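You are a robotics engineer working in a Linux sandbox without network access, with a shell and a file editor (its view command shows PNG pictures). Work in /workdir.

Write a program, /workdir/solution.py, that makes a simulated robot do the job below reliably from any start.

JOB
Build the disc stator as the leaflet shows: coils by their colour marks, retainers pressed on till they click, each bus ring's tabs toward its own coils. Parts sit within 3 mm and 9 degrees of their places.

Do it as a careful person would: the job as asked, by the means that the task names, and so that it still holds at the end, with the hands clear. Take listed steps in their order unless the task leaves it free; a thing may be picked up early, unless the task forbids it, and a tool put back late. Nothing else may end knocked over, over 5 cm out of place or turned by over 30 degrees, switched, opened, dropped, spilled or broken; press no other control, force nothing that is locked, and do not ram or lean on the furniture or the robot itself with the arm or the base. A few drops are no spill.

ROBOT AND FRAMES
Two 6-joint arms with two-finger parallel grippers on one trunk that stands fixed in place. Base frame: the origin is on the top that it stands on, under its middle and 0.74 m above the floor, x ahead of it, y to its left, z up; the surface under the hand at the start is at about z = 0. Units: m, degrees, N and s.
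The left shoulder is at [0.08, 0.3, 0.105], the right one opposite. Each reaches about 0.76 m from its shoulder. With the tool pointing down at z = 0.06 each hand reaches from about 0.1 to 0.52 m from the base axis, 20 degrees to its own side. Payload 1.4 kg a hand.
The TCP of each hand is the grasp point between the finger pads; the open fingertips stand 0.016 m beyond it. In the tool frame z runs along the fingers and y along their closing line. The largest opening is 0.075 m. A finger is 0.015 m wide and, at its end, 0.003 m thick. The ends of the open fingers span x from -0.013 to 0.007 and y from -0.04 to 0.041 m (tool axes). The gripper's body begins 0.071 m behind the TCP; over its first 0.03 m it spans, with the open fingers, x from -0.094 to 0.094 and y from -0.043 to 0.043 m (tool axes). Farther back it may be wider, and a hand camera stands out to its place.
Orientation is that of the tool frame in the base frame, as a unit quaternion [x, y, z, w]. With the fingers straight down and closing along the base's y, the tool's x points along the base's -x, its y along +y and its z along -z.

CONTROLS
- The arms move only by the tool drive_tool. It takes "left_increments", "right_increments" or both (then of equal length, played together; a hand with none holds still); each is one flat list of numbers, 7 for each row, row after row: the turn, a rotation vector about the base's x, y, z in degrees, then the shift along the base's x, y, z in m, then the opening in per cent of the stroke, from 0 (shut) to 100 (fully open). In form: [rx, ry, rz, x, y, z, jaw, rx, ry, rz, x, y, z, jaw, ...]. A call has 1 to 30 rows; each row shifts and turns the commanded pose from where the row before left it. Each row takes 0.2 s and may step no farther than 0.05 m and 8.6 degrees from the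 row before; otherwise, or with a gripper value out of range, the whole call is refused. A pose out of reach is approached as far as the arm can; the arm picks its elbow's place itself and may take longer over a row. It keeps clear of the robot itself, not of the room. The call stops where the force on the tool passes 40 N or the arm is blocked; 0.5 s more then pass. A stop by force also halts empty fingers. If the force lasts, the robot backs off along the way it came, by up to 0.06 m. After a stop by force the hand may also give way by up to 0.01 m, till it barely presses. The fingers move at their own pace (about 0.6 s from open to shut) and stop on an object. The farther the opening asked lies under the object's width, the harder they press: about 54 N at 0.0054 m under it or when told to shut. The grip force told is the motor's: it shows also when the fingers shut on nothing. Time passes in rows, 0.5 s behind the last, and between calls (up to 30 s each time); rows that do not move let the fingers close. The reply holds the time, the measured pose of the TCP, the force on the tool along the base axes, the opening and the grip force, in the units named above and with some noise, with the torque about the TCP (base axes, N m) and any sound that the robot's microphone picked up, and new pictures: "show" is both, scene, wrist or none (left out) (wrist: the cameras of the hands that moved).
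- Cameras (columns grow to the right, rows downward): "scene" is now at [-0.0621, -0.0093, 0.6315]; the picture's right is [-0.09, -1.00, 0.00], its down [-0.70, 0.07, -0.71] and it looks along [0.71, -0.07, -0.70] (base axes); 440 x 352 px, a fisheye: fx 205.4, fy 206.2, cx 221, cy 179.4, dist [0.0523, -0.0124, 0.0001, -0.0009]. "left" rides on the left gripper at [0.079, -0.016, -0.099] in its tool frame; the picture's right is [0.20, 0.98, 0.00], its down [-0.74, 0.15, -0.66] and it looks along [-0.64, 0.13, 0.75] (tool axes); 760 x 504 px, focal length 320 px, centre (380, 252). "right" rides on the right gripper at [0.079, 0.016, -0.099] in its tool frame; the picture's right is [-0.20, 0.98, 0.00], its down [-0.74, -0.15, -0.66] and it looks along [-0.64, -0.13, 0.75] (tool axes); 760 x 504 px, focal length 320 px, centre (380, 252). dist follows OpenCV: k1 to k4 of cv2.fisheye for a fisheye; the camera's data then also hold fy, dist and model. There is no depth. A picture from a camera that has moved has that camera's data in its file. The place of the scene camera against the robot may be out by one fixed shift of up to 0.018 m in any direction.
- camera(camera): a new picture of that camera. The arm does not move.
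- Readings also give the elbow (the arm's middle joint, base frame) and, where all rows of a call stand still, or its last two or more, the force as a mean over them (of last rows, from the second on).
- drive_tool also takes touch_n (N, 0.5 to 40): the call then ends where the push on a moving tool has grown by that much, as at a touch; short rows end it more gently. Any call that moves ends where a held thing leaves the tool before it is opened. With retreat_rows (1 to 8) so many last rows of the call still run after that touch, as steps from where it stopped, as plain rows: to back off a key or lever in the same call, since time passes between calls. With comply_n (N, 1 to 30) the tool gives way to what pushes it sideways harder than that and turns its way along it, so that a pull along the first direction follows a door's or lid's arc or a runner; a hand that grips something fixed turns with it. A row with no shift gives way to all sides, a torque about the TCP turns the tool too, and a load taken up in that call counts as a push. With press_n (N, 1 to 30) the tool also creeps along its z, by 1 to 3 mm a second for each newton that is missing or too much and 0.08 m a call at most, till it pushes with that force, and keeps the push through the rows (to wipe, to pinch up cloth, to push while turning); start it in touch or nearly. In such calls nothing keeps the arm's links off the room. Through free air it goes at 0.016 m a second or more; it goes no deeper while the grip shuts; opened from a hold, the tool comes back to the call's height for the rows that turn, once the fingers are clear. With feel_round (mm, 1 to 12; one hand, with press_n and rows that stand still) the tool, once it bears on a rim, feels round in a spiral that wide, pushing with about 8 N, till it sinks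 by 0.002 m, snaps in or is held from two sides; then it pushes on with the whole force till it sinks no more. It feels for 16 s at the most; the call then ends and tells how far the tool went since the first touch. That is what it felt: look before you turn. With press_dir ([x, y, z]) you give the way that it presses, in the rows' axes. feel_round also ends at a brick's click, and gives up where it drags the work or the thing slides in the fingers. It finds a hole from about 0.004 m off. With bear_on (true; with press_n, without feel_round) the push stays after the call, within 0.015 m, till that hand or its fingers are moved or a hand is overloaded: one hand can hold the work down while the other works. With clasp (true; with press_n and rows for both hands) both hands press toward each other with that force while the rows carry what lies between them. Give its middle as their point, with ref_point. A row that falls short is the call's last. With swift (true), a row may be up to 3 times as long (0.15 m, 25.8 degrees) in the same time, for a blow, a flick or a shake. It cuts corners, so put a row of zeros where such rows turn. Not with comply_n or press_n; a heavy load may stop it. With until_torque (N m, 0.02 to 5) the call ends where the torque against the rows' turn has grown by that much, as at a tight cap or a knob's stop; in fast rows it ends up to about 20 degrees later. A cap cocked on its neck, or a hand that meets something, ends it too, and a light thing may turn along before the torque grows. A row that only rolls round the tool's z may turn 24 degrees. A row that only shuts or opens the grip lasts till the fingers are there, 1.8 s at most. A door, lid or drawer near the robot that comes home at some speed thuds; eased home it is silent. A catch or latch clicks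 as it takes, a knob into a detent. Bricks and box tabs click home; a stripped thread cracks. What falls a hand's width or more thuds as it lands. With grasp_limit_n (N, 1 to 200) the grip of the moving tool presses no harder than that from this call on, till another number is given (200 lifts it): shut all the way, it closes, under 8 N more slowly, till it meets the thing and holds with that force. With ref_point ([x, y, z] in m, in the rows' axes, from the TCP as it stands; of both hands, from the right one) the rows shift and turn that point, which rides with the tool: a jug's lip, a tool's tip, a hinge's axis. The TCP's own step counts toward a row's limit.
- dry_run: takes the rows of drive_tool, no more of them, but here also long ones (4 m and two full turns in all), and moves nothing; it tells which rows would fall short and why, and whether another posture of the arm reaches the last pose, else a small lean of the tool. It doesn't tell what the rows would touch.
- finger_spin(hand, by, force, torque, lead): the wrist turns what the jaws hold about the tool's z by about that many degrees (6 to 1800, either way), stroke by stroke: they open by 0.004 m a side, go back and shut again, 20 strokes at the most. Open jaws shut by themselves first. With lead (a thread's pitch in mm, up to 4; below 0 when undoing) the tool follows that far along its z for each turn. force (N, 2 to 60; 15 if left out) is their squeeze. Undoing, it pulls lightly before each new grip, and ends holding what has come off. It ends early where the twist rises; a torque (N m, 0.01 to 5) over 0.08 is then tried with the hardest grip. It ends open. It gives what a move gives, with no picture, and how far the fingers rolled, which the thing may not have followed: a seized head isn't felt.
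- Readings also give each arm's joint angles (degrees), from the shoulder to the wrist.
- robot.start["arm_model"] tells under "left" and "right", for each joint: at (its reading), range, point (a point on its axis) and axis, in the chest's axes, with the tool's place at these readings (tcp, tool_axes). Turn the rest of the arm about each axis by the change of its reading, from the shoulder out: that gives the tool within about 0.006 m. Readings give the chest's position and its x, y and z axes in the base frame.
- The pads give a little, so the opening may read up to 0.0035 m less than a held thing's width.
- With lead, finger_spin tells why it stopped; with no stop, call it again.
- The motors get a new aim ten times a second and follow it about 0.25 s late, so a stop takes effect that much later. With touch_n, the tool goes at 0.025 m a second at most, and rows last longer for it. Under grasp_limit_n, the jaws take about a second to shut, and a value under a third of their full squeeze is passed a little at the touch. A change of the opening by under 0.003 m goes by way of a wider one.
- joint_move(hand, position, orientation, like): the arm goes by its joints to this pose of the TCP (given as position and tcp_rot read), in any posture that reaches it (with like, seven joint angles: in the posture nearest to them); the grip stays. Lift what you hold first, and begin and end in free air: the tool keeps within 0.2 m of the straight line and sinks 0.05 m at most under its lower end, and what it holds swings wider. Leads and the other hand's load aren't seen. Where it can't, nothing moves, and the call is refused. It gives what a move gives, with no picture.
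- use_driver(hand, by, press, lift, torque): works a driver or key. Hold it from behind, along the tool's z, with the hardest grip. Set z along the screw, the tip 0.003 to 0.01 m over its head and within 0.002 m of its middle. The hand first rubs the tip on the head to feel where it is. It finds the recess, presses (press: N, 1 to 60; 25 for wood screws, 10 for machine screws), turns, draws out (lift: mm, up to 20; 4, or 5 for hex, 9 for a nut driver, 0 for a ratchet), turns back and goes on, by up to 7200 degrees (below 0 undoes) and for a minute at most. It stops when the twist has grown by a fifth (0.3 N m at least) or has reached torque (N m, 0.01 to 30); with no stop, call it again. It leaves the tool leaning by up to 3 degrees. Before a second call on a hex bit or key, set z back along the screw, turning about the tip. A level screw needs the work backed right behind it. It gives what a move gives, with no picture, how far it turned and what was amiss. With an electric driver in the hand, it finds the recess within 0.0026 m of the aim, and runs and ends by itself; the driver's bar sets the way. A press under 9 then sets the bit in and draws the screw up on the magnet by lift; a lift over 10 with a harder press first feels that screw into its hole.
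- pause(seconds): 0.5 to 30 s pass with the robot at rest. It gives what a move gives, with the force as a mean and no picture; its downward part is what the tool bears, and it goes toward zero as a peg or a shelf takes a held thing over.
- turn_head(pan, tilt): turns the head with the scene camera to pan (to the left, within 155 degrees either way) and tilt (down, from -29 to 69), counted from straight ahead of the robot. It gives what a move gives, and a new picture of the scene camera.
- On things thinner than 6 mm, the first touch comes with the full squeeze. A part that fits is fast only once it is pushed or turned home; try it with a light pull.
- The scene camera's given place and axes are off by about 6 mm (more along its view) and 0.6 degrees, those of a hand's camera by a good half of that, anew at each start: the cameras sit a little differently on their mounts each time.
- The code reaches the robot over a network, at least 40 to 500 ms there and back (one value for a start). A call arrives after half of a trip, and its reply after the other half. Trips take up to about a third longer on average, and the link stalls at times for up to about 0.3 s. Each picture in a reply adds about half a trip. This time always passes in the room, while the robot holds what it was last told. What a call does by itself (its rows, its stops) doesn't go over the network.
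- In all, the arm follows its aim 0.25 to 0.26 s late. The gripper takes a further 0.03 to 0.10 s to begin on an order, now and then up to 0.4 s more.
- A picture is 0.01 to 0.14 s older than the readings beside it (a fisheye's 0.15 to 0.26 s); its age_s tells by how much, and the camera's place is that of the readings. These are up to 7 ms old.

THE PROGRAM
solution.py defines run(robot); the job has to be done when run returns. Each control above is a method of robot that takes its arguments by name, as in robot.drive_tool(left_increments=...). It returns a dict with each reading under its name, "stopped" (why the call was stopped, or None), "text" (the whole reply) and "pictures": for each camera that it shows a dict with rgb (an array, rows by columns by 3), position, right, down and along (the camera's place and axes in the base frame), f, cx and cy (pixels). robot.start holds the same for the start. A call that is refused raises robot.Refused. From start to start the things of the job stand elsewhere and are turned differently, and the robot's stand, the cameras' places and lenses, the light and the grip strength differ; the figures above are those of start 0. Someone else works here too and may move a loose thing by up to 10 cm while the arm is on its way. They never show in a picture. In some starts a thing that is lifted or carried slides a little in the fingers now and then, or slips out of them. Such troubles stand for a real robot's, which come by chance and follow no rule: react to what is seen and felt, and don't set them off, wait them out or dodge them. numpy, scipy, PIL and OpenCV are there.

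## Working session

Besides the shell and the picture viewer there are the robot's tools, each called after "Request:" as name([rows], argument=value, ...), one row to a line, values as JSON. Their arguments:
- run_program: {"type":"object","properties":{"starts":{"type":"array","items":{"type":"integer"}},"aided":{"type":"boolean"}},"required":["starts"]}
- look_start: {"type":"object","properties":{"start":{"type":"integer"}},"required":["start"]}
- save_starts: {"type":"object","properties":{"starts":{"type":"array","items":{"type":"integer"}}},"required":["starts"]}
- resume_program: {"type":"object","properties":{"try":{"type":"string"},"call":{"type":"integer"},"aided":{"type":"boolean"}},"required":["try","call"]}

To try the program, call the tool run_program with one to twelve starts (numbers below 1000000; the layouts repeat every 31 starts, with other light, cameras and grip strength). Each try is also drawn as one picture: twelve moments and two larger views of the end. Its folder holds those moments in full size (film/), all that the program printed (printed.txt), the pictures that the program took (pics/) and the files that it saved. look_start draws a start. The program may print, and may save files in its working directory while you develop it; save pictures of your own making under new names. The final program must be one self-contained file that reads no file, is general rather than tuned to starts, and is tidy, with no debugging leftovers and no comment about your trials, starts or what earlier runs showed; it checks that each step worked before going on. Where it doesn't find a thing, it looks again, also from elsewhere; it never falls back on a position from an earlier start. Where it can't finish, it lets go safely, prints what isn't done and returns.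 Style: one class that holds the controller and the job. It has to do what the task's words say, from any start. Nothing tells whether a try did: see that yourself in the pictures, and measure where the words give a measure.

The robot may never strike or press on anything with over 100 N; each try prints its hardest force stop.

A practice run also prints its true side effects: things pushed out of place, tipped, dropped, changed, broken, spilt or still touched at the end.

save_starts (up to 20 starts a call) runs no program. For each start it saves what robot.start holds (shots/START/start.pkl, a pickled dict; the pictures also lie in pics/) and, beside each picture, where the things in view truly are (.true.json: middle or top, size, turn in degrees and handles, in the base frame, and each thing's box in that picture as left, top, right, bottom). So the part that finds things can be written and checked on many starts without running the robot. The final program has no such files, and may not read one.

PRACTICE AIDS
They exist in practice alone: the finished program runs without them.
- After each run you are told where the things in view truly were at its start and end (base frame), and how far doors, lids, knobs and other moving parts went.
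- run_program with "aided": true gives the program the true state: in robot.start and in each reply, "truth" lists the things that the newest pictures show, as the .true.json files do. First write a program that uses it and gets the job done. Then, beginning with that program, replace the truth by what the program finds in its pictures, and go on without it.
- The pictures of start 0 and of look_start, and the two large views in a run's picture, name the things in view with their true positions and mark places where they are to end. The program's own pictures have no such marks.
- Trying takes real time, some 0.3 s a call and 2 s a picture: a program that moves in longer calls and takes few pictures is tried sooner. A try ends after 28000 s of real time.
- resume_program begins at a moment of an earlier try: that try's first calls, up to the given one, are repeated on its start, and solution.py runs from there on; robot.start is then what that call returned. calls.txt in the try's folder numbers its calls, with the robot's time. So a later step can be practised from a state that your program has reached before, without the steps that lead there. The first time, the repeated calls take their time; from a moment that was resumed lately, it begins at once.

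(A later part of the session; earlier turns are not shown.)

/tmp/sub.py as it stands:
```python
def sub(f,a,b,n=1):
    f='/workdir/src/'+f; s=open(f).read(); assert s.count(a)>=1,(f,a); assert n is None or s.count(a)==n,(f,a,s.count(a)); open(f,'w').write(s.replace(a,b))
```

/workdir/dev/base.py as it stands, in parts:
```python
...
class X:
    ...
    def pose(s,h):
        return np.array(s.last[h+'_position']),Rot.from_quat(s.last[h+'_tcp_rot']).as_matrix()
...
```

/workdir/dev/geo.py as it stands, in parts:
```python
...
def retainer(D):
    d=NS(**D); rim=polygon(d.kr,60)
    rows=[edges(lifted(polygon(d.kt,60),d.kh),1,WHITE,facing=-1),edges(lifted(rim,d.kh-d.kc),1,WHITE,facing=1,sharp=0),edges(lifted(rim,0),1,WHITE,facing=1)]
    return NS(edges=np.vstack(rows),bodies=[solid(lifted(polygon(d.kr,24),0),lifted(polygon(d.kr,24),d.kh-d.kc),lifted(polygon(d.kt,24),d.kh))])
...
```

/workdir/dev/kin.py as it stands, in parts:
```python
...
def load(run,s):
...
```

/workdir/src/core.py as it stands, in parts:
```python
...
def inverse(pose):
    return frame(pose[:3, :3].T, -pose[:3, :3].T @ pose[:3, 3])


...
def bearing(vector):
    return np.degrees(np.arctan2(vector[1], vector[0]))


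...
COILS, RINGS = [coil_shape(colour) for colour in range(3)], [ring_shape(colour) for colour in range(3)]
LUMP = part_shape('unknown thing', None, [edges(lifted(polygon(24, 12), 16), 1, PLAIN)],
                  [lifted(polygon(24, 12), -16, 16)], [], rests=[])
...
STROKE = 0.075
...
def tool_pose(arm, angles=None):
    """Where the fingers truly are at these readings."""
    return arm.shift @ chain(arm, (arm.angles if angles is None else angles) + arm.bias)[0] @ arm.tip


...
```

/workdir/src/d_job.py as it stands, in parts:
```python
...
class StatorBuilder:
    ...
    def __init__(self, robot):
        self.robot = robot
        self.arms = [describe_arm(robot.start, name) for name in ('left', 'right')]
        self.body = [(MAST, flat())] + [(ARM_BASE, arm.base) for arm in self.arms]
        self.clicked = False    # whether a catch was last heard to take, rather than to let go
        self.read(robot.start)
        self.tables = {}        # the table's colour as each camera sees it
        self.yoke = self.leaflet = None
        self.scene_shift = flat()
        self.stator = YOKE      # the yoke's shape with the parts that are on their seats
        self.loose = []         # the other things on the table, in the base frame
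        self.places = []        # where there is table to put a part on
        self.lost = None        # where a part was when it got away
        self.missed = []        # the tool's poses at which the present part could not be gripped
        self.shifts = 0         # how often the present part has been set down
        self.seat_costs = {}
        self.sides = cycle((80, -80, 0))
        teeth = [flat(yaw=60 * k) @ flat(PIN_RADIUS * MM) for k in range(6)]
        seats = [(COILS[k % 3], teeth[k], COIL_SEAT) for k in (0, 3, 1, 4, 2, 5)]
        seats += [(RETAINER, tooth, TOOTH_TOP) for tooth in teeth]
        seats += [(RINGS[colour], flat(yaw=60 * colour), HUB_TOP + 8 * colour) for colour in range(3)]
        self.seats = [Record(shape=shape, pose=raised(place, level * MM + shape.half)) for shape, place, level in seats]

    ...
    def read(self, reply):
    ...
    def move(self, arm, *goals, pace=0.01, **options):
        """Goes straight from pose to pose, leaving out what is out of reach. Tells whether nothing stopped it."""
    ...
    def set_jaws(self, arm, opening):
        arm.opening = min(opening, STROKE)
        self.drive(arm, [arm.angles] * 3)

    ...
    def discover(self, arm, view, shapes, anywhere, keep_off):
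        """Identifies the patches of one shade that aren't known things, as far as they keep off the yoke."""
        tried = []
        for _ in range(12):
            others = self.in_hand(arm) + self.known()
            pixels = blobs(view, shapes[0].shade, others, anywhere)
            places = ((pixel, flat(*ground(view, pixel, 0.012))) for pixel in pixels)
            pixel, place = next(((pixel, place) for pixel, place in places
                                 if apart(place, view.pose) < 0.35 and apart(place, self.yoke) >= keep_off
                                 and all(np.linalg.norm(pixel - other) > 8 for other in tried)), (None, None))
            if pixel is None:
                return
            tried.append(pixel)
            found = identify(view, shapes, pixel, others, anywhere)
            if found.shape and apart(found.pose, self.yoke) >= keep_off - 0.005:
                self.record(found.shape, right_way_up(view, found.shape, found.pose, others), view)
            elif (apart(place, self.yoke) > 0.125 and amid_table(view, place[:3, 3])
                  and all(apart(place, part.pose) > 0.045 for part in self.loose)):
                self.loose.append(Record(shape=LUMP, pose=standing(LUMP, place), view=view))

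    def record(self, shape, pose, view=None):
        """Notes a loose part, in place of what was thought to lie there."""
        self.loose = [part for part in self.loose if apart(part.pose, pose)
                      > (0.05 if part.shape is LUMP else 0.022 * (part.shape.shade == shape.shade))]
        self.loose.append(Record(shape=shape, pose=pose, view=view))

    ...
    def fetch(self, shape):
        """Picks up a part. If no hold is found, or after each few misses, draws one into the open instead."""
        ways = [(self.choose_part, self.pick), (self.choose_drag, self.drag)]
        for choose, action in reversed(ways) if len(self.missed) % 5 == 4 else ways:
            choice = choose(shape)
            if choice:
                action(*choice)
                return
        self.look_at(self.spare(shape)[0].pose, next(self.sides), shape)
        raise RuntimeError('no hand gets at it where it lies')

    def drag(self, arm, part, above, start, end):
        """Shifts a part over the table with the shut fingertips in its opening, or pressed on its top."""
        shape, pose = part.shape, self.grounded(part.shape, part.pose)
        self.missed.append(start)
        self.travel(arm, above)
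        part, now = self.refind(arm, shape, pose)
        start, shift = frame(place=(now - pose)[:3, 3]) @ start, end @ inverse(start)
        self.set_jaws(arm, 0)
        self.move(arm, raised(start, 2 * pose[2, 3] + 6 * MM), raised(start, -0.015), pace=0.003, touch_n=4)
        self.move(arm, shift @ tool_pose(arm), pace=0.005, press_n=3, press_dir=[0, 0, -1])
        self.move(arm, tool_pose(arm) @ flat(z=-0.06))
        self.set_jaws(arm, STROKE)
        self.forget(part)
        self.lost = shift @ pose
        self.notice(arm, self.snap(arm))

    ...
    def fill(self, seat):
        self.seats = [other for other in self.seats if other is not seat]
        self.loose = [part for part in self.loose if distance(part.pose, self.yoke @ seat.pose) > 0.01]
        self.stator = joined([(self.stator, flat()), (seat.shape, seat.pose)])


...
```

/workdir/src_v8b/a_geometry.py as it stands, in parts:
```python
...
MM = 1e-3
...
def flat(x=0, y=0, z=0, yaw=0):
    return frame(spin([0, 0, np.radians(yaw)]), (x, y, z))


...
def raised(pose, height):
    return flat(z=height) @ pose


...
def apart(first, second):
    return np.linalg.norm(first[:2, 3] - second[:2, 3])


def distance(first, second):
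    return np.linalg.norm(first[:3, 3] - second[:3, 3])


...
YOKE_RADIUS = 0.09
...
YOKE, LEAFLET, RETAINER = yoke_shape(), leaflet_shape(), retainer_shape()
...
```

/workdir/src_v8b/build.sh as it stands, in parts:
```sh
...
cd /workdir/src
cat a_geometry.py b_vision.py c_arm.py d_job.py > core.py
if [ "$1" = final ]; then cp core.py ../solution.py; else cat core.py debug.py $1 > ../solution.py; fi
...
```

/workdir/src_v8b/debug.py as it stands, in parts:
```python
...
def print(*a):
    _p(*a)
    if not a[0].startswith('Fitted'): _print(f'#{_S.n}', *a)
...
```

```bash
cd /workdir/src; grep -n "^PIN_RADIUS\|^YOKE_RADIUS\|HUB_TOP.*=\|^STROKE" a_geometry.py c_arm.py; sed -n '/^def distance/,/^def alike/p;/^def grips/,/^def part_shape/p;/^def yoke_shape/,/^def leaflet_shape/p;/^def finger_shape/,/^def /p' a_geometry.py; sed -n '/^def finger_points/,/^def /p' *.py | head -20; cat exp_k.py; sed -n 1,40p dev/show.py 2>/dev/null || sed -n 1,40p ../dev/show.py
```

```text
a_geometry.py:177:PIN_RADIUS, DISC_TOP, TOOTH_TOP, PIN_TOP, HUB_TOP, POST_TOP = 51.15, 10, 34.27, 41, 37, 67.2
a_geometry.py:179:YOKE_RADIUS = 0.09
c_arm.py:5:STROKE = 0.075
def distance(first, second):
    return np.linalg.norm(first[:3, 3] - second[:3, 3])


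def alike(first, second, shift, degrees):
def yoke_shape():
    """Tooth k lies at 60 k degrees, beside a mark of colour k modulo 3."""
    mark = lifted(np.vstack([arc(87.3, -17.97, 17.97, 17), arc(73.36, 17.97, -17.97, 15)]), DISC_TOP)
    top, foot = lifted(trapezoid(44.25, 58.12, 10.2, 18.83), TOOTH_TOP), trapezoid(42.7, 59.5, 11.2, 20.5)
    tip = lifted(polygon(8.77, 6), POST_TOP)
    core = Record(edges=edges(tip, 4, PLAIN, sharp=0, trim=0.2), patches=[tip],
                  bodies=[prism(polygon(90, 24), 0, DISC_TOP - 1), prism(polygon(15.3, 12), DISC_TOP, HUB_TOP),
                          solid(lifted(polygon(11.6, 6), HUB_TOP, 60), tip)])
    tooth = [solid(lifted(foot, DISC_TOP, 29), top), prism(polygon(3.3, 8) + (PIN_RADIUS, 0), TOOTH_TOP, PIN_TOP)]
    sectors = [Record(edges=np.vstack([edges(mark, [1] * 16 + [6] + [1] * 14 + [6], k % 3, trim=0.18),
                                       edges(top, [5, 10, 5, 6], PLAIN, sharp=0)]), bodies=tooth, patches=[mark])
               for k in range(6)]
    return joined([(core, flat())] + [(sector, flat(yaw=60 * k)) for k, sector in enumerate(sectors)])


def leaflet_shape():
def finger_shape(width):
    rows, pieces = [], []
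    for side in (-1, 1):
        sections = finger_sections(width, side)
        outer = edges(sections[:3, 0], [14, 20], DARK, (1, 0, 0), closed=False, trim=0.1)
        inner = edges(np.array([sections[0, 1], sections[0, 2], sections[1, 2]]), [4, 20], DARK, (0, 1, 0),
                      closed=False, trim=0.18)
        outer[:, 6:9], inner[:, 6:9] = (0, side, 0), (0, -side, 0)
        rows += [outer, inner]
        pieces += [np.vstack(sections[:2]), np.vstack(sections[1:])]
    bodies = [solid(piece) for piece in pieces] + [prism(trapezoid(-94, 10, 65, 65), -150, -65)]
    return Record(edges=np.vstack(rows), bodies=bodies, patches=pieces)


@cache
def finger_points(width):
def grips(axis, width, depth, centre=(0, 0, 0), cost=0):
    """The two ways to close on a part along an axis, with the fingertips so deep under the centre."""
    return [Record(axis=sign * np.array(axis, float), width=width * MM, depth=depth * MM, centre=np.array(centre) * MM,
                   cost=cost) for sign in (1, -1)]


def rest(up, turns, slack):
    """A way to lie on the table: what points up, how many turns it takes to get the part upright, and
    from how many degrees short of it the part tips into it."""
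    return Record(up=np.array(up) / np.linalg.norm(up), turns=turns, slack=slack)


def part_shape(name, shade, rows, pieces, signs, **facts):
def finger_points(width):
    """Points over the fingers, for checks of clearance."""
    points = []
    for sections in (finger_sections(width, side) for side in (-1, 1)):
        for low, high, count in zip(sections, sections[1:], (8, 5, 3)):
            slices = np.linspace(low, high, count)
            points += [np.linspace(slices[:, a], slices[:, b], 6).reshape(-1, 3) for a, b in ((0, 3), (1, 2))]
    return np.vstack(points)


HAND_POINTS = np.array(list(product((-108, -45, 10), (-65, -30, 0, 30, 65), (-71, -160)))
                       + [(x, y, z) for x, z in ((62, -115), (96, -85), (112, -103)) for y in (-42, 0, 42)]) * MM


def grips(axis, width, depth, centre=(0, 0, 0), cost=0):
def finger_points(width):
    """Points over the fingers, for checks of clearance."""
    points = []
    for sections in (finger_sections(width, side) for side in (-1, 1)):
        for low, high, count in zip(sections, sections[1:], (8, 5, 3)):

_insert = StatorBuilder.insert
def _dropper(self, arm, seat, target):
    if not hasattr(self, '_rng'):
        self._rng = np.random.default_rng(int(abs(self.yoke[0, 3]) * 1e6))
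        r = self._rng
        self._drops = {int(r.choice([12, 11, 10])), 9, 7, int(r.choice([5, 4])), int(r.choice([3, 2, 1]))}
    n = len(self.seats)
    if n in self._drops:
        self._drops.discard(n)
        shape = arm.held.shape
        for _ in range(20):
            spot = flat(yaw=self._rng.uniform(0, 360)) @ flat(0.085 * self._rng.uniform() ** 0.5)
            pose = frame(target[:3, :3], (*spot[:2, 3], 0.095))
            goal = levelled(self.yoke) @ pose @ inverse(arm.held.pose)
            if solve(arm, goal) is not None: break
        self.travel(arm, goal)
        _p('DROP', shape.name, _w(pose))
        self.lost, arm.held = tool_pose(arm), None
        self.set_jaws(arm, STROKE)
        raise RuntimeError('FIXTURE dropped it')
    return _insert(self, arm, seat, target)
StatorBuilder.insert = _dropper
import sys,pickle,json,glob,os,time
exec(open('/workdir/src/core.py').read())
sys.path.insert(0,'/workdir/dev'); from mont import mont
from PIL import Image
np.set_printoptions(suppress=True,linewidth=200,precision=2)
SH={x.name:x for x in COILS+RINGS+[RETAINER,LUMP]}; SH['yoke']=YOKE; SH['leaflet']=LEAFLET
W=lambda T:np.r_[T[:3, 3] * 1e3, bearing(T[:2, 0]), np.degrees(np.arccos(np.clip(T[2, 2],-1,1)))].round(1)
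def load(run):
    d=glob.glob(f'/workdir/runs/{run}')[0]; L=pickle.load(open(d+'/log.pkl','rb'))
    files={h:sorted((f for f in glob.glob(f'{d}/pics/*_{h}.json') if not os.path.basename(f).startswith('000') and 'true' not in f),key=lambda f:int(os.path.basename(f).split('_')[0])) for h in('left','right')}
    for h in files:
        E=[e for e in L if e['hand']==h]
        for e,f in zip(E,files[h][len(files[h])-len(E):]): e['file']=f[:-5]
    return {e['n']:e for e in L}
def view_of(e):
    j=json.load(open(e['file']+'.json')); j['rgb']=np.array(Image.open(e['file']+'.png').convert('RGB'))
    return make_view(j,e['pose'],e['table'])
def stator_of(e): return joined([(YOKE,flat())]+[(SH[a],p) for a,p in e['fitted']])
def crop(v,centre,half,size,draw=()):
    c=image_of(v,centre[None])[0][0] if len(centre)==3 else np.array(centre); k=size/(2*half)
    M=np.array([[k,0,size/2-k*c[0]],[0,k,size/2-k*c[1]]]); im=cv2.warpAffine(v.rgb.astype(np.uint8),M,(size,size),flags=cv2.INTER_CUBIC)
    for sh,po,col,*o in draw:
        rows=visible(v,sh,po,o[0] if o else [])
        for u in (image_of(v,apply(po,rows[:,:3]))[0] if len(rows) else []): cv2.circle(im,tuple(((u-c)*k*4+size*2).round().astype(int)),4,col,-1,cv2.LINE_AA,2)
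    return im
if __name__=='__main__':
    L=load(sys.argv[1]); half=int(sys.argv[2]); out=[]
    for n in sys.argv[3:]:
        plain=n.endswith('p'); e=L[int(n.strip('p'))]; v=view_of(e); F=[(finger_shape(e['width']),e['tool'])]
        best={}
        for a,p,q,s,c in e['log']:
            k=(a,)+tuple((q[:2,3]/0.03).round()) if a!='yoke' else (a,)
            if a!='leaflet' and (k not in best or s>best[k][1]): best[k]=(q,s,c)
        print(n,[(k[0],round(s,2),c) for k,(q,s,c) in best.items() if s>.4])
        dr=[] if plain else [(stator_of(e) if k[0]=='yoke' else SH[k[0]],q,(0,255,0) if s>.62 else (255,0,255),F) for k,(q,s,c) in best.items() if s>.4]
        if half: im=crop(v,apply(e['tool'],np.array([0,0,0.02])),half,400,dr)
        else: im=crop(v,(380,380),380,640,dr)[:425]
        cv2.putText(im,n,(5,20),0,.7,(255,255,255),2); out.append(im)
    mont(out,'/workdir/view/a.png',min(len(out),2 if not half else 3 if len(out) in(5,6,9) else 4))
```

```bash
cd /workdir/src; cp -r /workdir/src /workdir/src_v8c 2>/dev/null; cat /tmp/sub.py; python3 - <<'EOF'
exec(open('/tmp/sub.py').read())
f='d_job.py'
sub(f,"""        self.stator = YOKE      # the yoke's shape with the parts that are on their seats
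""","""        self.filled = []        # the seats that have their parts
        self.stator = YOKE      # the yoke's shape with those parts
""")
sub(f,"""            if found.shape and apart(found.pose, self.yoke) >= keep_off - 0.005:
                self.record(""","""            if found.shape and apart(found.pose, self.yoke) >= keep_off - 0.005 and not self.is_glint(found):
                self.record(""")
sub(f,'''    def record(self, shape, pose, view=None):
        """Notes a loose part, in place of what was thought to lie there."""
''','''    def is_glint(self, found):
        """Whether a fit may be no more than the yoke's bright metal taken for a retainer."""
        return found.shape is RETAINER and found.share < 0.75 and apart(found.pose, self.yoke) < YOKE_RADIUS + 0.012

    def record(self, shape, pose, view=None):
        """Notes a loose part, in place of what was thought to lie there, unless it is one that has been fitted."""
        if any(seat.shape is shape and distance(pose, self.yoke @ seat.pose) < 0.01 for seat in self.filled):
            return
''')
sub(f,"""        self.seats = [other for other in self.seats if other is not seat]
""","""        self.seats, self.filled = [other for other in self.seats if other is not seat], self.filled + [seat]
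""")
sub(f,'''        """Picks up a part. If no hold is found, or after each few misses, draws one into the open instead."""
        ways = [(self.choose_part, self.pick), (self.choose_drag, self.drag)]
        for choose, action in reversed(ways) if len(self.missed) % 5 == 4 else ways:
''','''        """Picks up a part. If no hold is found, or after each few misses close by the robot's body, draws one
        into the open instead."""
        ways = [(self.choose_part, self.pick), (self.choose_drag, self.drag)]
        cornered = len(self.missed) % 5 == 4 and any(apart(self.missed[-1], place) < 0.17 for _, place in self.body)
        for choose, action in reversed(ways) if cornered else ways:
''')
sub(f,'''        self.move(arm, raised(start, 2 * pose[2, 3] + 6 * MM), raised(start, -0.015), pace=0.003, touch_n=4)
        self.move(arm, shift @ tool_pose(arm), pace=0.005, press_n=3, press_dir=[0, 0, -1])
        self.move(arm, tool_pose(arm) @ flat(z=-0.06))
        self.set_jaws(arm, STROKE)
''','''        wedges = shape.half > 0.01 and abs(pose[2, 2]) > 0.9   # a coil's opening is deep enough to jam the fingers
        depth, push = (-7 * MM, {}) if wedges else (0.015, dict(press_n=3, press_dir=[0, 0, -1]))
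        self.move(arm, raised(start, 2 * pose[2, 3] + 6 * MM), raised(start, -depth), pace=0.003, touch_n=4)
        self.move(arm, shift @ tool_pose(arm), pace=0.005, **push)
        self.move(arm, tool_pose(arm) @ flat(z=-0.06))
        self.set_jaws(arm, STROKE)
        if arm.width < STROKE / 3:
            raise LookupError(f'the fingers are stuck in a {shape.name}')
''')
EOF
awk 'length>120' d_job.py; grep -n "fitted\|def fill\|\.fill" debug.py; cat exp_i.py; sed -n '/^def finger_sections/,/^def finger_shape/p' a_geometry.py
```

```text
def sub(f,a,b,n=1):
    f='/workdir/src/'+f; s=open(f).read(); assert s.count(a)>=1,(f,a); assert n is None or s.count(a)==n,(f,a,s.count(a)); open(f,'w').write(s.replace(a,b))
49:                        held=arm.held and (arm.held.shape.name, arm.held.pose), fitted=list(_S.fitted), loose=[(p.shape.name, p.pose) for p in self.loose]))
50:_S.fitted = []
81:_wrap('fill', after=lambda s, r, st, seat: _S.fitted.append((seat.shape.name, seat.pose)))

_prepare = StatorBuilder.prepare
def _corner(self):
    _prepare(self)
    rng = np.random.default_rng(int(abs(self.yoke[0, 3]) * 1e6))
    count = 0
    for n in range(150):
        if count >= 4: break
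        arm = self.arms[n % 2]; b = rng.uniform(-35 if n % 2 else -75, 75)
        start = arm.base @ flat(yaw=b) @ flat(0.175); r = rng.uniform(0.085, 0.115); end = arm.base @ flat(yaw=b) @ flat(r)
        parts = [p for p in self.loose if p.shape is not LUMP and 0.16 < apart(p.pose, arm.base) < 0.45 and p.pose[2, 2] > 0.9]
        if not parts: continue
        parts = [p for p in parts if p.shape is not RETAINER or rng.random() < 0.3] or parts
        part = parts[rng.integers(len(parts))]; shape = part.shape
        if not all(self.is_bare(p, shape, 0.0) for p in (start, end)): continue
        tool = flat(*start[:2, 3], 6 * MM) @ pointing(b, -32) @ flat(z=-0.016)
        goals = flat(*start[:2, 3], 0.05) @ pointing(b, -22) @ flat(z=-0.016), tool, flat(*(end - start)[:2, 3]) @ tool
        if any(solve(arm, g) is None for g in goals) or not self.is_clear(arm, *goals): continue
        try:
            self.missed, self.seat_costs = [], {}
            self.seat_cost = lambda *a: 0
            try: hold = self.best_hold(arm, shape, self.grounded(shape, part.pose), 20, part)
            finally: del self.seat_cost
            if hold.tool is None: continue
            for turn in rng.permutation(np.arange(0, 360, 20)):
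                place = standing(shape, start @ flat(yaw=turn))
                if stroke_strain(arm, place @ hold.tool, CARRY, [hold.width + PLAY], self.obstacles(place, part), 0.008) < 6 and self.is_clear(arm, backed(place @ hold.tool, CARRY), place @ hold.tool): break
            else: continue
            self.pick(arm, part, hold)
            self.choose_spot = lambda arm: Record(pose=place, final=place)
            self.is_bare = lambda *a: True
            try: self.set_down(arm)
            finally: del self.choose_spot, self.is_bare
            part = min(self.spare(shape), key=lambda p: apart(p.pose, start))
            pose = self.grounded(shape, part.pose)
            if apart(pose, start) > 0.01: continue
            _p('PUSH', shape.name, _w(pose), '->', _w(end), 'r', r)
            self.drag(arm, part, *goals); count += 1
        except RuntimeError as e:
            _p('ERR', e)
            for arm in self.arms:
                if arm.held:
                    with suppress(RuntimeError): self.set_down(arm)
    self.lost = None
    _p('CORNERED', *['\n    ' + p.shape.name + _w(p.pose) + ' r %.0f' % (1e3 * min(apart(p.pose, x.base) for x in self.arms)) for p in self.loose])
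StatorBuilder.prepare = _corner
def finger_sections(width, side):
    """The four corners of one finger at each of its bends, from the tip up, in the tool's frame."""
    levels = [(16.03, 2.83, -5.91), (-10.95, 7.57, -27.15), (-46, 22.18, -58), (-70, 25, -80)]
    corners = np.array([[(6, thick, z), (6, 0, z), (far, 0, z), (far, thick, z)] for z, thick, far in levels])
    return (corners * MM + (0, width / 2, 0)) * (1, side, 1)


def finger_shape(width):
```

```bash
cd /workdir; cat dev/t_plan.py; cat src/debug.py | sed -n 1,86p; for s in 3 4 6 7; do echo == $s; grep -n "DROP\|no hand\|Stopped\|Not fitted" runs/044_start$s/dbg.txt | head -12; done
```

```text
import pickle,time,json,sys
exec(open('/workdir/src/core.py').read())
np.set_printoptions(suppress=True,linewidth=200,precision=2)
def truth(s):
    th={}
    for c in ['scene','left','right']:
        for t in json.load(open(f'/workdir/shots/{s}/pics/000_{c}.true.json'))['things']: th[(t['name'],tuple(t['centre']))]=t
    return list(th.values())
class R:
    Refused=KeyError
S={x.name:x for x in COILS+RINGS}; S['coil retainer']=RETAINER
def setup(s,seed=None,tumble=0):
    r=R(); r.start=pickle.load(open(f'/workdir/shots/{s}/start.pkl','rb')); b=StatorBuilder(r)
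    b.leaflet=flat(0.9,0); b.is_clear=lambda *a:True; g=np.random.default_rng((seed or 0)*100+s)
    for t in truth(s):
        p=flat(*t['centre'][:2],yaw=t['yaw'])
        if 'yoke' in t['name']: b.yoke=p
        elif 'leaf' in t['name']: b.leaflet=flat(*t['centre'][:2],yaw=t['yaw']+90)@flat(-0.0965)
        elif t['name'] in S:
            sh=S[t['name']]; up=UP
            if g.random()<tumble: up=sh.rests[g.choice([1,-1]) if sh is RETAINER else g.integers(len(sh.rests))].up
            b.loose.append(Record(shape=sh,pose=standing(sh,p@aligning(up,UP)),view=None))
    if b.yoke is None:
        p=r.start['pictures']['scene']; b.yoke=b.find_yoke(make_view(p,given_pose(p)))
    if seed is not None:
        for a in b.arms: a.bias=np.radians(g.normal(size=6)*[.6,.6,1,2.5,2,2])
    span=[p[1,3] for _,p in b.known()+b.body]
    b.places=[flat(x, y) for x, y, _ in grid(0.03, 0.18, 0.45, 0) + (0.29, 0.1, 0) if min(span) < y < max(span)]
    return b
def play(b):
    msg=[]; worst=0
    while b.seats:
        shape=b.seats[0].shape; b.shifts=0; b.missed=[]
        if not b.spare(shape): b.seats=[x for x in b.seats if x.shape is not shape]; msg.append('-'); continue
        for n in range(8):
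            b.seat_costs={}; b.look_at=lambda *a:None; t=time.time()
            try: arm,part,hold=b.choose_part(shape)
            except (RuntimeError,TypeError) as e:
                msg.append('\n  FAIL %s %s\n'%(shape.name,[(p.pose[:2,3]*1e3,p.pose[2,:3]) for p in b.spare(shape)])); b.seats=[x for x in b.seats if x.shape is not shape]; break
            worst=max(worst,time.time()-t); t=time.time()
            b.forget(part); pitch=np.degrees(np.arcsin(-(part.pose@hold.tool)[2,0]))
            arm.held=Record(shape=part.shape,pose=inverse(hold.tool),width=hold.width)
            seat=b.choose_seat(arm,part.shape,hold.tool,hold.width)
            tag=('!' if part.shape is not shape else '')+arm.name[0]+('%.0f'%pitch if abs(pitch)>1 else '')+('(%.0f)'%hold.cost if hold.cost>8 else '')
            if not hold.direct or part.shape is not shape:
                spot=b.choose_spot(arm); b.record(part.shape,spot.final); b.shifts+=1; msg.append(tag+'>'); arm.held=None
                worst=max(worst,time.time()-t)
            else:
                b.seats=[o for o in b.seats if o is not seat.seat]; b.stator=joined([(b.stator,flat()),(shape,seat.pose)]); msg.append(tag+('[%.0f]'%seat.cost if seat.cost>3 else '')+' '); arm.held=None
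                break
        else: msg.append('LOOP'); b.seats=b.seats[1:]
    return ''.join(msg),worst
if __name__=='__main__':
  seed=int(sys.argv[1]); tumble=float(sys.argv[2])
  for s in eval(sys.argv[3]):
    b=setup(s,seed,tumble); t=time.time(); m,w=play(b)
    print(s,m,'%.0fs worst %.1f'%(time.time()-t,w),flush=True)


# ======== development logging ========
import pickle as _pk, time as _tm, functools as _ft
np.set_printoptions(suppress=True, linewidth=220, precision=2)
_S = Record(n=0, depth=0, pics=[], last=None, t0=_tm.time(), quiet=0)
_F = open('dbg.txt', 'w'); _print = print
def _p(*a): _print('  ' * _S.depth + ' '.join(str(x) for x in a), file=_F, flush=True)
def print(*a):
    _p(*a)
    if not a[0].startswith('Fitted'): _print(f'#{_S.n}', *a)
def _o(e): return str(np.r_[e[:3] * 1e3, np.degrees(e[3:])].round(2))
def _w(T): return str(np.r_[T[:3, 3] * 1e3, bearing(T[:2, 0]), np.degrees(np.arccos(np.clip(T[2, 2], -1, 1)))].round(1))
class _Robot:
    def __init__(s, r): s.r = r; s.start = r.start; s.Refused = r.Refused
    def __getattr__(s, k):
        def f(**kw):
            _S.n += 1
            out = getattr(s.r, k)(**kw)
            extra = [l for l in out['text'].split('\n') if not l.startswith(('left_', 'right_', 'time', 'chest', 'head', 'left joints', 'right joints'))]
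            if k == 'drive_tool' and ([l for l in extra if not l.startswith('stops so far') or '|' in l] or 'press_n' in kw):
                h = 'left' if 'left_increments' in kw else 'right'
                _p(f'#{_S.n}', {a: b for a, b in kw.items() if 'incr' not in a}, 'F', out[h + '_ft_force'], 'z', out[h + '_position'][2], 'w', out[h + '_grip_width'], ' | '.join(extra).replace('the force on the tool changed by as much as was asked; the commanded pose now lies on the row\'s line, as far along as the tool got', 'TOUCH')[:230])
            elif k == 'dry_run' and 'every row' not in out['text']: _p(f'#{_S.n} DRY', out['text'][-170:])
            elif 'heard' in out['text'] or 'heard' in out: _p(f'#{_S.n}', k, 'HEARD', out.get('heard'), extra)
            if 'truth' in out: _S.truth = out['truth']
            return out
        return f
def _wrap(name, before=None, after=None, nest=False):
    g = getattr(StatorBuilder, name)
    @_ft.wraps(g)
    def f(self, *a, **k):
        t = _tm.process_time(); st = before(self, *a, **k) if before else None
        _S.depth += nest
        try: r = g(self, *a, **k)
        finally: _S.depth -= nest
        _S.dt = _tm.process_time() - t
        if after: after(self, r, st, *a, **k)
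        return r
    setattr(StatorBuilder, name, f)
_fit = fit
def fit(view, shape, pose, others, spread, *a):
    _S.last = r = _fit(view, shape, pose, others, spread, *a)
    if hasattr(view, 'log'): view.log.append((getattr(shape, 'name', 'leaflet' if shape is LEAFLET else 'yoke'), pose, r.pose, r.share, r.count))
    return r
def _snap(self, v, st, arm):
    v.log = []; v.n = _S.n
    _S.pics.append(dict(n=_S.n, hand=arm.name, pose=v.pose, table=v.table, tool=tool_pose(arm), width=arm.width, log=v.log, yoke=self.yoke, angles=arm.angles, leaflet=self.leaflet,
                        held=arm.held and (arm.held.shape.name, arm.held.pose), fitted=list(_S.fitted), loose=[(p.shape.name, p.pose) for p in self.loose]))
_S.fitted = []
_wrap('snap', after=_snap)
_wrap('calibrate_camera', after=lambda s, r, st, arm: _p('camera', arm.name, _o(offset(arm.mount, arm.eye)), _S.last.share))
_wrap('adjust', after=lambda s, r, st, arm, sg, *a: _p('adjust', arm.name, len(sg), 'share %.2f %d' % (_S.last.share, _S.last.count), 'rms %.2f' % np.sqrt(np.mean(r[:-15] ** 2)), np.degrees(arm.bias), _o(offset(np.eye(4), arm.tip)), _w(s.yoke)))
_wrap('survey', lambda s, *a: _p('survey'), lambda s, r, st, *a: _p('leaflet', _w(s.leaflet), *['\n    ' + p.shape.name + _w(p.pose) for p in s.loose]), 1)
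_wrap('look_at', lambda s, t, turn=0, sought=None: _p(f'#{_S.n} look', _w(t), turn, sought and sought.name))
def _nt(s, r, st, arm, v, *a):
    gone = [p for p in st if not any(q.shape is p.shape and distance(p.pose, q.pose) < 0.02 for q in s.loose)]
    new = [p for p in s.loose if not any(q.shape is p.shape and distance(p.pose, q.pose) < 0.02 and abs(p.pose[2, 2] - q.pose[2, 2]) < 0.1 for q in st)]
    _S.pics[-1]['after'] = [(p.shape.name, p.pose) for p in s.loose if p.view is v]
    if gone or new or _S.dt > 2: _p(f'  #{_S.n} notice cpu {_S.dt:.1f}', *['-' + p.shape.name + _w(p.pose) for p in gone], *['+' + p.shape.name + _w(p.pose) for p in new])
_wrap('notice', lambda s, *a: list(s.loose), _nt)
_wrap('choose_drag', after=lambda s, r, st, shape: _p(f'#{_S.n} DRAG', shape.name, r and (_w(r[1].pose), r[0].name, _w(r[3]), 'pitch %.0f' % np.degrees(np.arcsin(-r[3][2, 0])), 'lead %.0f' % (1e3 * apart(r[3] @ flat(z=0.016), r[1].pose)), r[4][:2, 3] * 1e3), 'cpu %.1f' % _S.dt))
_wrap('drag', nest=1)
_wrap('choose_part', after=lambda s, r, st, *a: _p(f'#{_S.n} NO HOLD') if r is None else _p(f'#{_S.n} t={s.reply["time"]} choose', r[0].name, r[1].shape.name, _w(r[1].pose), 'pitch %.0f' % np.degrees(np.arcsin(-(r[1].pose @ r[2].tool)[2, 0])), 'w', r[2].width, 'cost %.1f cpu %.1f' % (r[2].cost, _S.dt)))
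_wrap('choose_spot', after=lambda s, r, st, arm: _p('spot', _w(r.pose), '->', _w(r.final), 'pitch %.0f' % np.degrees(np.arcsin(-(r.pose @ inverse(arm.held.pose))[2, 0])), 'cost %.1f cpu %.1f' % (r.cost, _S.dt)))
_wrap('pick', nest=1)
_wrap('refind', after=lambda s, r, st, arm, *a: _p(f'#{_S.n} refind', _w(r[1]), 'tool', _w(tool_pose(arm)), 'cpu %.1f' % _S.dt))
def _best(v, name): return '%.2f %d' % max([(l[3], l[4]) for l in v.log if l[0] == name] or [(0, 0)])
_wrap('track_held', lambda s, arm, v, *a: arm.held.pose, lambda s, r, st, arm, v, *a: _p(f'#{_S.n} held', _o(offset(st, arm.held.pose)), _best(v, arm.held.shape.name), 'w', arm.width, '' if r else 'NOT SEEN'))
def _ty(s, r, st, arm, v):
    m = ''
    if arm.held and getattr(_S, 'seat', None) is not None: m = 'ERR ' + _o(offset(s.yoke @ _S.seat, tool_pose(arm) @ arm.held.pose))
    if arm.held or not r or _S.dt > 0.5: _p(f'   #{_S.n} yoke', _w(s.yoke), '/'.join('%.2f %d' % l[3:] for l in v.log if l[0] == 'yoke'), m, '' if r else 'NOT SEEN', 'cpu %.1f' % _S.dt)
_wrap('track_yoke', after=_ty)
def _ins(s, arm, seat, target): _S.seat = target; _p(f'#{_S.n} insert', arm.name, 'seat', _w(target), 'held', _w(inverse(arm.held.pose)))
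_wrap('insert', _ins, nest=1)
_wrap('set_down', lambda s, *a: _p(f'#{_S.n} set down'), nest=1)
def _ck(s, r, st, arm, v, seat, *a):
    _p(f'#{_S.n} CHECK {r * 1e3:.2f} {_S.last.share:.2f} {_S.last.count}', _o(offset(s.yoke @ seat.pose, _S.last.pose)), 'clicked' * s.clicked)
_wrap('height_on', after=_ck)
_wrap('fill', after=lambda s, r, st, seat: _S.fitted.append((seat.shape.name, seat.pose)))
_wrap('press_home', lambda s, *a: _p(f'#{_S.n} press home'), nest=1)
def run(robot):
    try: StatorBuilder(_Robot(robot)).build()
    finally:
        _pk.dump(_S.pics, open('log.pkl', 'wb')); print('cpu %.0f real %.0f' % (_tm.process_time(), _tm.time() - _S.t0))
== 3
125:DROP blue coil [ -2.1 -64.4  95.  120.    0. ]
198:DROP retainer [  6.6 -29.5  95.   90.    0. ]
308:Planning afresh for a retainer: no hand gets at it where it lies.
313:Planning afresh for a retainer: no hand gets at it where it lies.
320:Planning afresh for a retainer: no hand gets at it where it lies.
325:Planning afresh for a retainer: no hand gets at it where it lies.
330:Planning afresh for a retainer: no hand gets at it where it lies.
334:Planning afresh for a retainer: no hand gets at it where it lies.
339:Planning afresh for a retainer: no hand gets at it where it lies.
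344:Planning afresh for a retainer: no hand gets at it where it lies.
352:Planning afresh for a retainer: no hand gets at it where it lies.
357:Planning afresh for a retainer: no hand gets at it where it lies.
== 4
114:DROP yellow coil [  48.2   62.5   95.  -120.     0. ]
209:DROP retainer [-46.2   0.9  95.  -90.    0. ]
259:DROP retainer [-60.1 -33.2  95.  -60.    0. ]
319:DROP retainer [  0.5 -61.2  95.   30.    0. ]
365:Planning afresh for a retainer: no hand gets at it where it lies.
373:Planning afresh for a retainer: no hand gets at it where it lies.
381:Planning afresh for a retainer: no hand gets at it where it lies.
386:Planning afresh for a retainer: no hand gets at it where it lies.
391:Planning afresh for a retainer: no hand gets at it where it lies.
399:Planning afresh for a retainer: no hand gets at it where it lies.
404:Planning afresh for a retainer: no hand gets at it where it lies.
412:Planning afresh for a retainer: no hand gets at it where it lies.
== 6
133:DROP yellow coil [ -58.2   -5.4   95.  -120.     0. ]
238:DROP retainer [-50.1  58.   95.  -60.    0. ]
303:DROP retainer [  31.3   68.1   95.  -150.     0. ]
399:DROP retainer [24.9 30.1 95.  30.   0. ]
443:DROP red bus ring [-12.3 -32.3  95.    0.    0. ]
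452:Planning afresh for a red bus ring: no hand gets at it where it lies.
457:Planning afresh for a red bus ring: no hand gets at it where it lies.
462:Planning afresh for a red bus ring: no hand gets at it where it lies.
467:Planning afresh for a red bus ring: no hand gets at it where it lies.
472:Planning afresh for a red bus ring: no hand gets at it where it lies.
477:Planning afresh for a red bus ring: no hand gets at it where it lies.
482:Planning afresh for a red bus ring: no hand gets at it where it lies.
== 7
99:DROP yellow coil [ -50.9  -52.7   95.  -120.     0. ]
193:DROP retainer [-31.5 -26.4  95.   90.    0. ]
238:DROP retainer [-51.5  -6.2  95.  150.    0. ]
331:DROP retainer [-52.3 -56.5  95.  150.    0. ]
372:Planning afresh for a retainer: no hand gets at it where it lies.
376:Planning afresh for a retainer: no hand gets at it where it lies.
381:Planning afresh for a retainer: no hand gets at it where it lies.
386:Planning afresh for a retainer: no hand gets at it where it lies.
475:DROP blue bus ring [ 13.6  54.5  95.  120.    0. ]
```

```bash
cd /workdir; sed -n 195,312p runs/044_start3/dbg.txt | cut -c1-210 | awk 'NR<30 || NR>95'; cat > dev/t_moat.py <<'EOF'
import sys
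sys.argv=['x']; 
exec(open('/workdir/dev/t_plan.py').read().split("if __name__")[0])
SH={x.name:x for x in COILS+RINGS+[RETAINER,LUMP]}
W=lambda T:np.r_[T[:3, 3] * 1e3, bearing(T[:2, 0]), np.degrees(np.arccos(np.clip(T[2, 2],-1,1)))].round(1)
def states(run,s):
    L=pickle.load(open(f'/workdir/runs/{run}_start{s}/log.pkl','rb')); out=[]
    for e in L:
        for n,p in e.get('after',[]):
            if n in SH and n!='unknown thing' and apart(p,e['yoke'])<0.09: out.append((e,n,p))
    return out
if __name__=='__main__':
  for s in (3,4,6,7):
    print('==',s)
    for e,n,p in states('044',s)[::3][:24]:
        q=inverse(e['yoke'])@p
        print(e['n'],len(e['fitted']),n,'r %.1f az %.0f z %.1f'%(1e3*np.hypot(*q[:2,3]),bearing(q[:2,3]),q[2,3]*1e3),'axis',(flat(yaw=-bearing(q[:2,3]))@q)[:3,2])
EOF
python3 dev/t_moat.py
```

```text
  #299 refind [185.5 -26.8   9.2   3.1   1.3] tool [185.  -24.6  26.1  92.8 179. ] cpu 1.2
  #301 refind [185.8 -27.1   8.9   3.2   1.6] tool [186.3 -25.   23.9  93.1 178.8] cpu 0.3
  #304 held [ 0.21  0.4  -0.24 -0.15 -0.08  0.01] 0.99 70 w 0.0268 
DROP retainer [  6.6 -29.5  95.   90.    0. ]
Planning afresh for a retainer: FIXTURE dropped it.
#306 look [353.5 134.9 109.3 -90.2 179.5] 0 retainer
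  #309 notice cpu 2.3 +retainer[341.8 143.5  20.8 144.5  89.3]
#313 t=616.0 choose left retainer [252.  -14.9   4.6  -3.1   0.6] pitch 0 w 0.028 cost 0.9 cpu 2.7
  #315 refind [254.4 -14.6   8.8  -2.4   1.2] tool [249.8 -14.5  62.2  87.2 179.5] cpu 0.2
  #318 refind [254.7 -15.1   7.8  -2.5   1.7] tool [255.6 -12.3  23.5  87.5 178.4] cpu 0.2
  #321 held [ 0.2  -0.34  0.38  0.1  -0.13  0.01] 0.99 70 w 0.0266 
#321 insert left seat [51.2  0.  40.2 90.   0. ] held [ -0.4   2.4  16.   90.  179.4]
  #323 held [ 0.    0.02  0.03  0.11  0.02 -0.  ] 0.99 70 w 0.0266 
     #323 yoke [324.6 129.7  -1.2  90.2   0.1] 0.74 307/1.00 56 ERR [ 0.78 -2.23 22.95 -0.11  0.06 -0.29]  cpu 0.0
  #325 held [-0.    0.04  0.02  0.11 -0.02  0.  ] 0.96 68 w 0.0266 
     #325 yoke [324.  128.7  -0.7  90.    0.3] 0.78 309/1.00 46 ERR [ 0.88 -1.13  9.22 -0.3  -0.24 -0.01]  cpu 0.0
  #327 held [-0.03  0.03  0.04  0.05  0.03  0.  ] 0.93 66 w 0.0266 
     #327 yoke [324.5 129.3  -0.7  90.2   0.2] 0.75 301/1.00 47 ERR [ 0.57  0.16  9.62  0.22 -0.11  0.2 ]  cpu 0.0
  #328 {'touch_n': 6} F [2.1, -0.7, 2.9] z 0.0521 w 0.0266 heard: snap | stopped in row 7 (left hand): TOUCH
  #331 CHECK 0.79 0.92 85 [-0.21 -0.03  0.79  0.02 -0.55  0.06] clicked
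  #331 press home
    #334 {'touch_n': 8} F [-0.5, 0.7, 1.6] z 0.0613 w 0.0 stopped in row 7 (left hand): TOUCH
  #337 CHECK 0.71 0.95 87 [-0.27  0.03  0.71  0.29 -0.97  0.18] clicked
Fitted a retainer.
#342 t=672.4 choose left retainer [ 213.3 -143.7    8.8   -0.6    1. ] pitch -1 w 0.028 cost 2.0 cpu 2.6
  #344 refind [ 211.8 -143.3   10.4   -0.4    0.3] tool [ 211.1 -143.2   60.5 -150.9  179.7] cpu 0.3
  #347 refind [ 212.1 -143.3   10.3    0.1    0.4] tool [ 210.2 -144.7   27.3 -150.3  179.6] cpu 0.1
  #349 refind [ 213.2 -142.7   10.4    0.3    0.4] tool [ 210.6 -142.6   23.  -150.   179.7] cpu 0.7
  #352 held [ 0.37  0.47  0.17 -0.03  0.08 -0.  ] 0.97 70 w 0.027 
  #464 refind [402.2 -49.    8.2   2.3   0.7] tool [404.3 -46.3  24.3  31.8 179.1] cpu 0.1
  #466 refind [401.4 -50.    9.3   2.6   0.5] tool [403.3 -47.6  22.   32.4 179.1] cpu 0.1
  #469 held [ 0.52  0.05 -0.73  0.01 -0.09  0.  ] 0.94 67 w 0.0268 
#469 insert left seat [-25.6 -44.3  40.2  30.    0. ] held [  2.5   1.5  13.4  30.3 179.4]
  #471 held [-0.06  0.02 -0.08  0.03  0.06 -0.  ] 0.97 69 w 0.0268 
     #471 yoke [324.6 130.8   0.3  90.3   0.1] 0.80 398/1.00 53 ERR [ 3.68  0.83 18.9   0.04  0.16 -0.87]  cpu 0.1
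  #473 held [-0.1  -0.06 -0.16 -0.01  0.11  0.  ] 0.99 70 w 0.0268 
     #473 yoke [323.9 130.    0.2  90.1   0.3] 0.79 370/0.98 40 ERR [ 0.03 -0.49  9.63 -0.14  0.27  0.08]  cpu 0.1
  #474 {'touch_n': 6} F [-2.3, 1.3, -2.1] z 0.0525 w 0.0268 heard: snap | stopped in row 7 (left hand): TOUCH
  #477 CHECK -0.35 0.98 91 [ 0.22 -0.05 -0.35 -0.34 -0.7   0.11] clicked
  #477 press home
    #480 {'touch_n': 8} F [1.3, 0.6, 2.1] z 0.0634 w 0.0 stopped in row 8 (left hand): TOUCH
  #483 CHECK -0.05 0.99 92 [ 0.07 -0.05 -0.05 -0.11 -0.76  0.08] clicked
Fitted a retainer.
#483 NO HOLD
#483 DRAG retainer None cpu 0.0
#483 look [341.8 143.5  20.8 144.5  89.3] 80 retainer
  #486 notice cpu 3.9
Planning afresh for a retainer: no hand gets at it where it lies.
#486 NO HOLD
#486 DRAG retainer None cpu 0.0
#486 look [342.  145.5  21.5 145.9  89.5] -80 retainer
  #489 notice cpu 3.8 +retainer[290.9 202.1  28.4  32.6  89.7]
== 3
309 6 retainer r 21.7 az -53 z 20.0 axis [-0.95 -0.32  0.01]
489 11 retainer r 79.2 az 25 z 28.8 axis [0.99 0.13 0.01]
507 11 retainer r 22.3 az -51 z 25.5 axis [-0.96 -0.28  0.04]
516 11 retainer r 23.2 az -50 z 26.1 axis [-0.96 -0.27 -0.05]
525 11 retainer r 29.5 az 122 z 26.5 axis [ 1.   -0.05  0.02]
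534 11 retainer r 22.6 az -46 z 24.1 axis [-0.98 -0.21 -0.  ]
545 11 retainer r 22.2 az -50 z 24.6 axis [-0.96 -0.28 -0.01]
554 11 retainer r 26.4 az -43 z 36.0 axis [-0.99 -0.15  0.  ]
560 11 retainer r 25.3 az 94 z 34.9 axis [ 0.85 -0.44  0.29]
566 11 retainer r 24.0 az 122 z 25.7 axis [-0.95  0.08  0.32]
569 11 retainer r 51.8 az 117 z 44.0 axis [ 0.08 -0.62  0.78]
572 11 retainer r 54.2 az 61 z 43.1 axis [-0.03  0.06  1.  ]
584 11 retainer r 22.2 az -53 z 23.7 axis [ 0.95  0.3  -0.02]
593 11 retainer r 22.7 az -48 z 22.4 axis [ 0.97  0.25 -0.01]
599 11 retainer r 79.0 az 25 z 28.7 axis [0.99 0.13 0.01]
609 11 retainer r 49.6 az -0 z 39.9 axis [0.   0.01 1.  ]
622 11 retainer r 22.9 az -52 z 22.4 axis [ 0.95  0.31 -0.02]
625 11 retainer r 29.1 az 16 z 41.0 axis [-0.66 -0.17  0.73]
631 11 retainer r 29.4 az 16 z 39.4 axis [-0.67 -0.18  0.72]
635 11 retainer r 27.4 az 19 z 41.9 axis [-0.68 -0.15  0.72]
== 4
300 6 retainer r 23.1 az 162 z 19.8 axis [-1.   -0.02  0.03]
474 10 retainer r 25.5 az 152 z 26.9 axis [-0.98 -0.2   0.07]
534 10 retainer r 69.5 az 139 z 39.9 axis [0.93 0.24 0.27]
551 10 retainer r 23.8 az 161 z 18.7 axis [-1.   -0.03  0.01]
554 10 retainer r 59.3 az -92 z 38.9 axis [0.02 0.   1.  ]
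589 11 retainer r 23.1 az 157 z 24.0 axis [-0.99 -0.13  0.08]
596 11 retainer r 22.2 az 157 z 24.1 axis [-0.99 -0.14  0.04]
602 11 retainer r 25.7 az 158 z 24.9 axis [-1.   -0.07 -0.02]
611 11 retainer r 23.7 az 158 z 23.1 axis [-0.99 -0.11  0.01]
623 11 retainer r 23.8 az 160 z 25.2 axis [-1.   -0.09 -0.01]
640 11 retainer r 23.5 az 160 z 22.0 axis [-1.   -0.05  0.  ]
643 11 retainer r 86.1 az 149 z 50.7 axis [1.   0.01 0.01]
657 11 retainer r 76.5 az 146 z 22.8 axis [0.97 0.13 0.2 ]
676 11 retainer r 25.2 az 153 z 24.1 axis [-0.98 -0.18  0.01]
688 11 retainer r 28.1 az 161 z 32.8 axis [-1.   -0.04 -0.01]
697 11 retainer r 23.0 az 156 z 23.4 axis [-0.99 -0.14  0.01]
709 11 retainer r 23.8 az 158 z 26.6 axis [-1.   -0.08 -0.  ]
715 11 retainer r 76.6 az 147 z 22.4 axis [0.97 0.12 0.22]
724 11 retainer r 25.9 az 152 z 24.7 axis [-0.98 -0.19  0.01]
736 11 retainer r 24.3 az 158 z 24.8 axis [-0.99 -0.11  0.  ]
== 6
365 6 retainer r 77.7 az 131 z 21.0 axis [ 0.98 -0.18  0.03]
377 6 retainer r 79.9 az 130 z 23.1 axis [ 0.99 -0.17  0.01]
393 6 retainer r 79.0 az 129 z 24.4 axis [ 0.99 -0.16 -0.01]
680 11 retainer r 50.5 az 60 z 40.0 axis [ 0.01 -0.    1.  ]
730 12 red bus ring r 30.2 az -111 z 46.7 axis [-0.85 -0.04  0.52]
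739 12 red bus ring r 28.7 az -112 z 46.6 axis [-0.85 -0.05  0.52]
748 12 red bus ring r 28.9 az -110 z 46.7 axis [-0.86 -0.03  0.52]
757 12 red bus ring r 28.9 az -111 z 47.0 axis [-0.86 -0.03  0.51]
766 12 red bus ring r 28.9 az -110 z 46.6 axis [-0.86 -0.03  0.52]
775 12 red bus ring r 29.1 az -111 z 46.2 axis [-0.86 -0.03  0.52]
784 12 red bus ring r 28.9 az -110 z 46.7 axis [-0.86 -0.03  0.51]
793 12 red bus ring r 28.8 az -111 z 46.7 axis [-0.85 -0.04  0.52]
802 12 red bus ring r 28.9 az -111 z 46.5 axis [-0.86 -0.03  0.52]
811 12 red bus ring r 28.6 az -110 z 46.8 axis [-0.86 -0.03  0.52]
820 12 red bus ring r 28.9 az -111 z 46.6 axis [-0.86 -0.04  0.52]
829 12 red bus ring r 28.6 az -111 z 46.4 axis [-0.86 -0.04  0.51]
838 12 red bus ring r 29.2 az -111 z 46.3 axis [-0.86 -0.04  0.52]
== 7
313 6 retainer r 23.2 az -144 z 22.8 axis [-1.    0.02  0.01]
406 8 retainer r 59.9 az -136 z 38.2 axis [ 0.02 -0.   -1.  ]
420 8 retainer r 55.1 az -135 z 40.3 axis [-0.01  0.01 -1.  ]
450 9 retainer r 62.3 az -139 z 40.8 axis [-0.02  0.01 -1.  ]
563 10 retainer r 22.1 az -141 z 23.0 axis [-1.    0.07  0.01]
650 11 retainer r 22.3 az -142 z 23.5 axis [-1.    0.07  0.01]
659 11 retainer r 22.1 az -147 z 23.8 axis [-1.   -0.01 -0.  ]
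667 11 retainer r 50.0 az 1 z 39.7 axis [ 0.12 -0.06  0.99]
```

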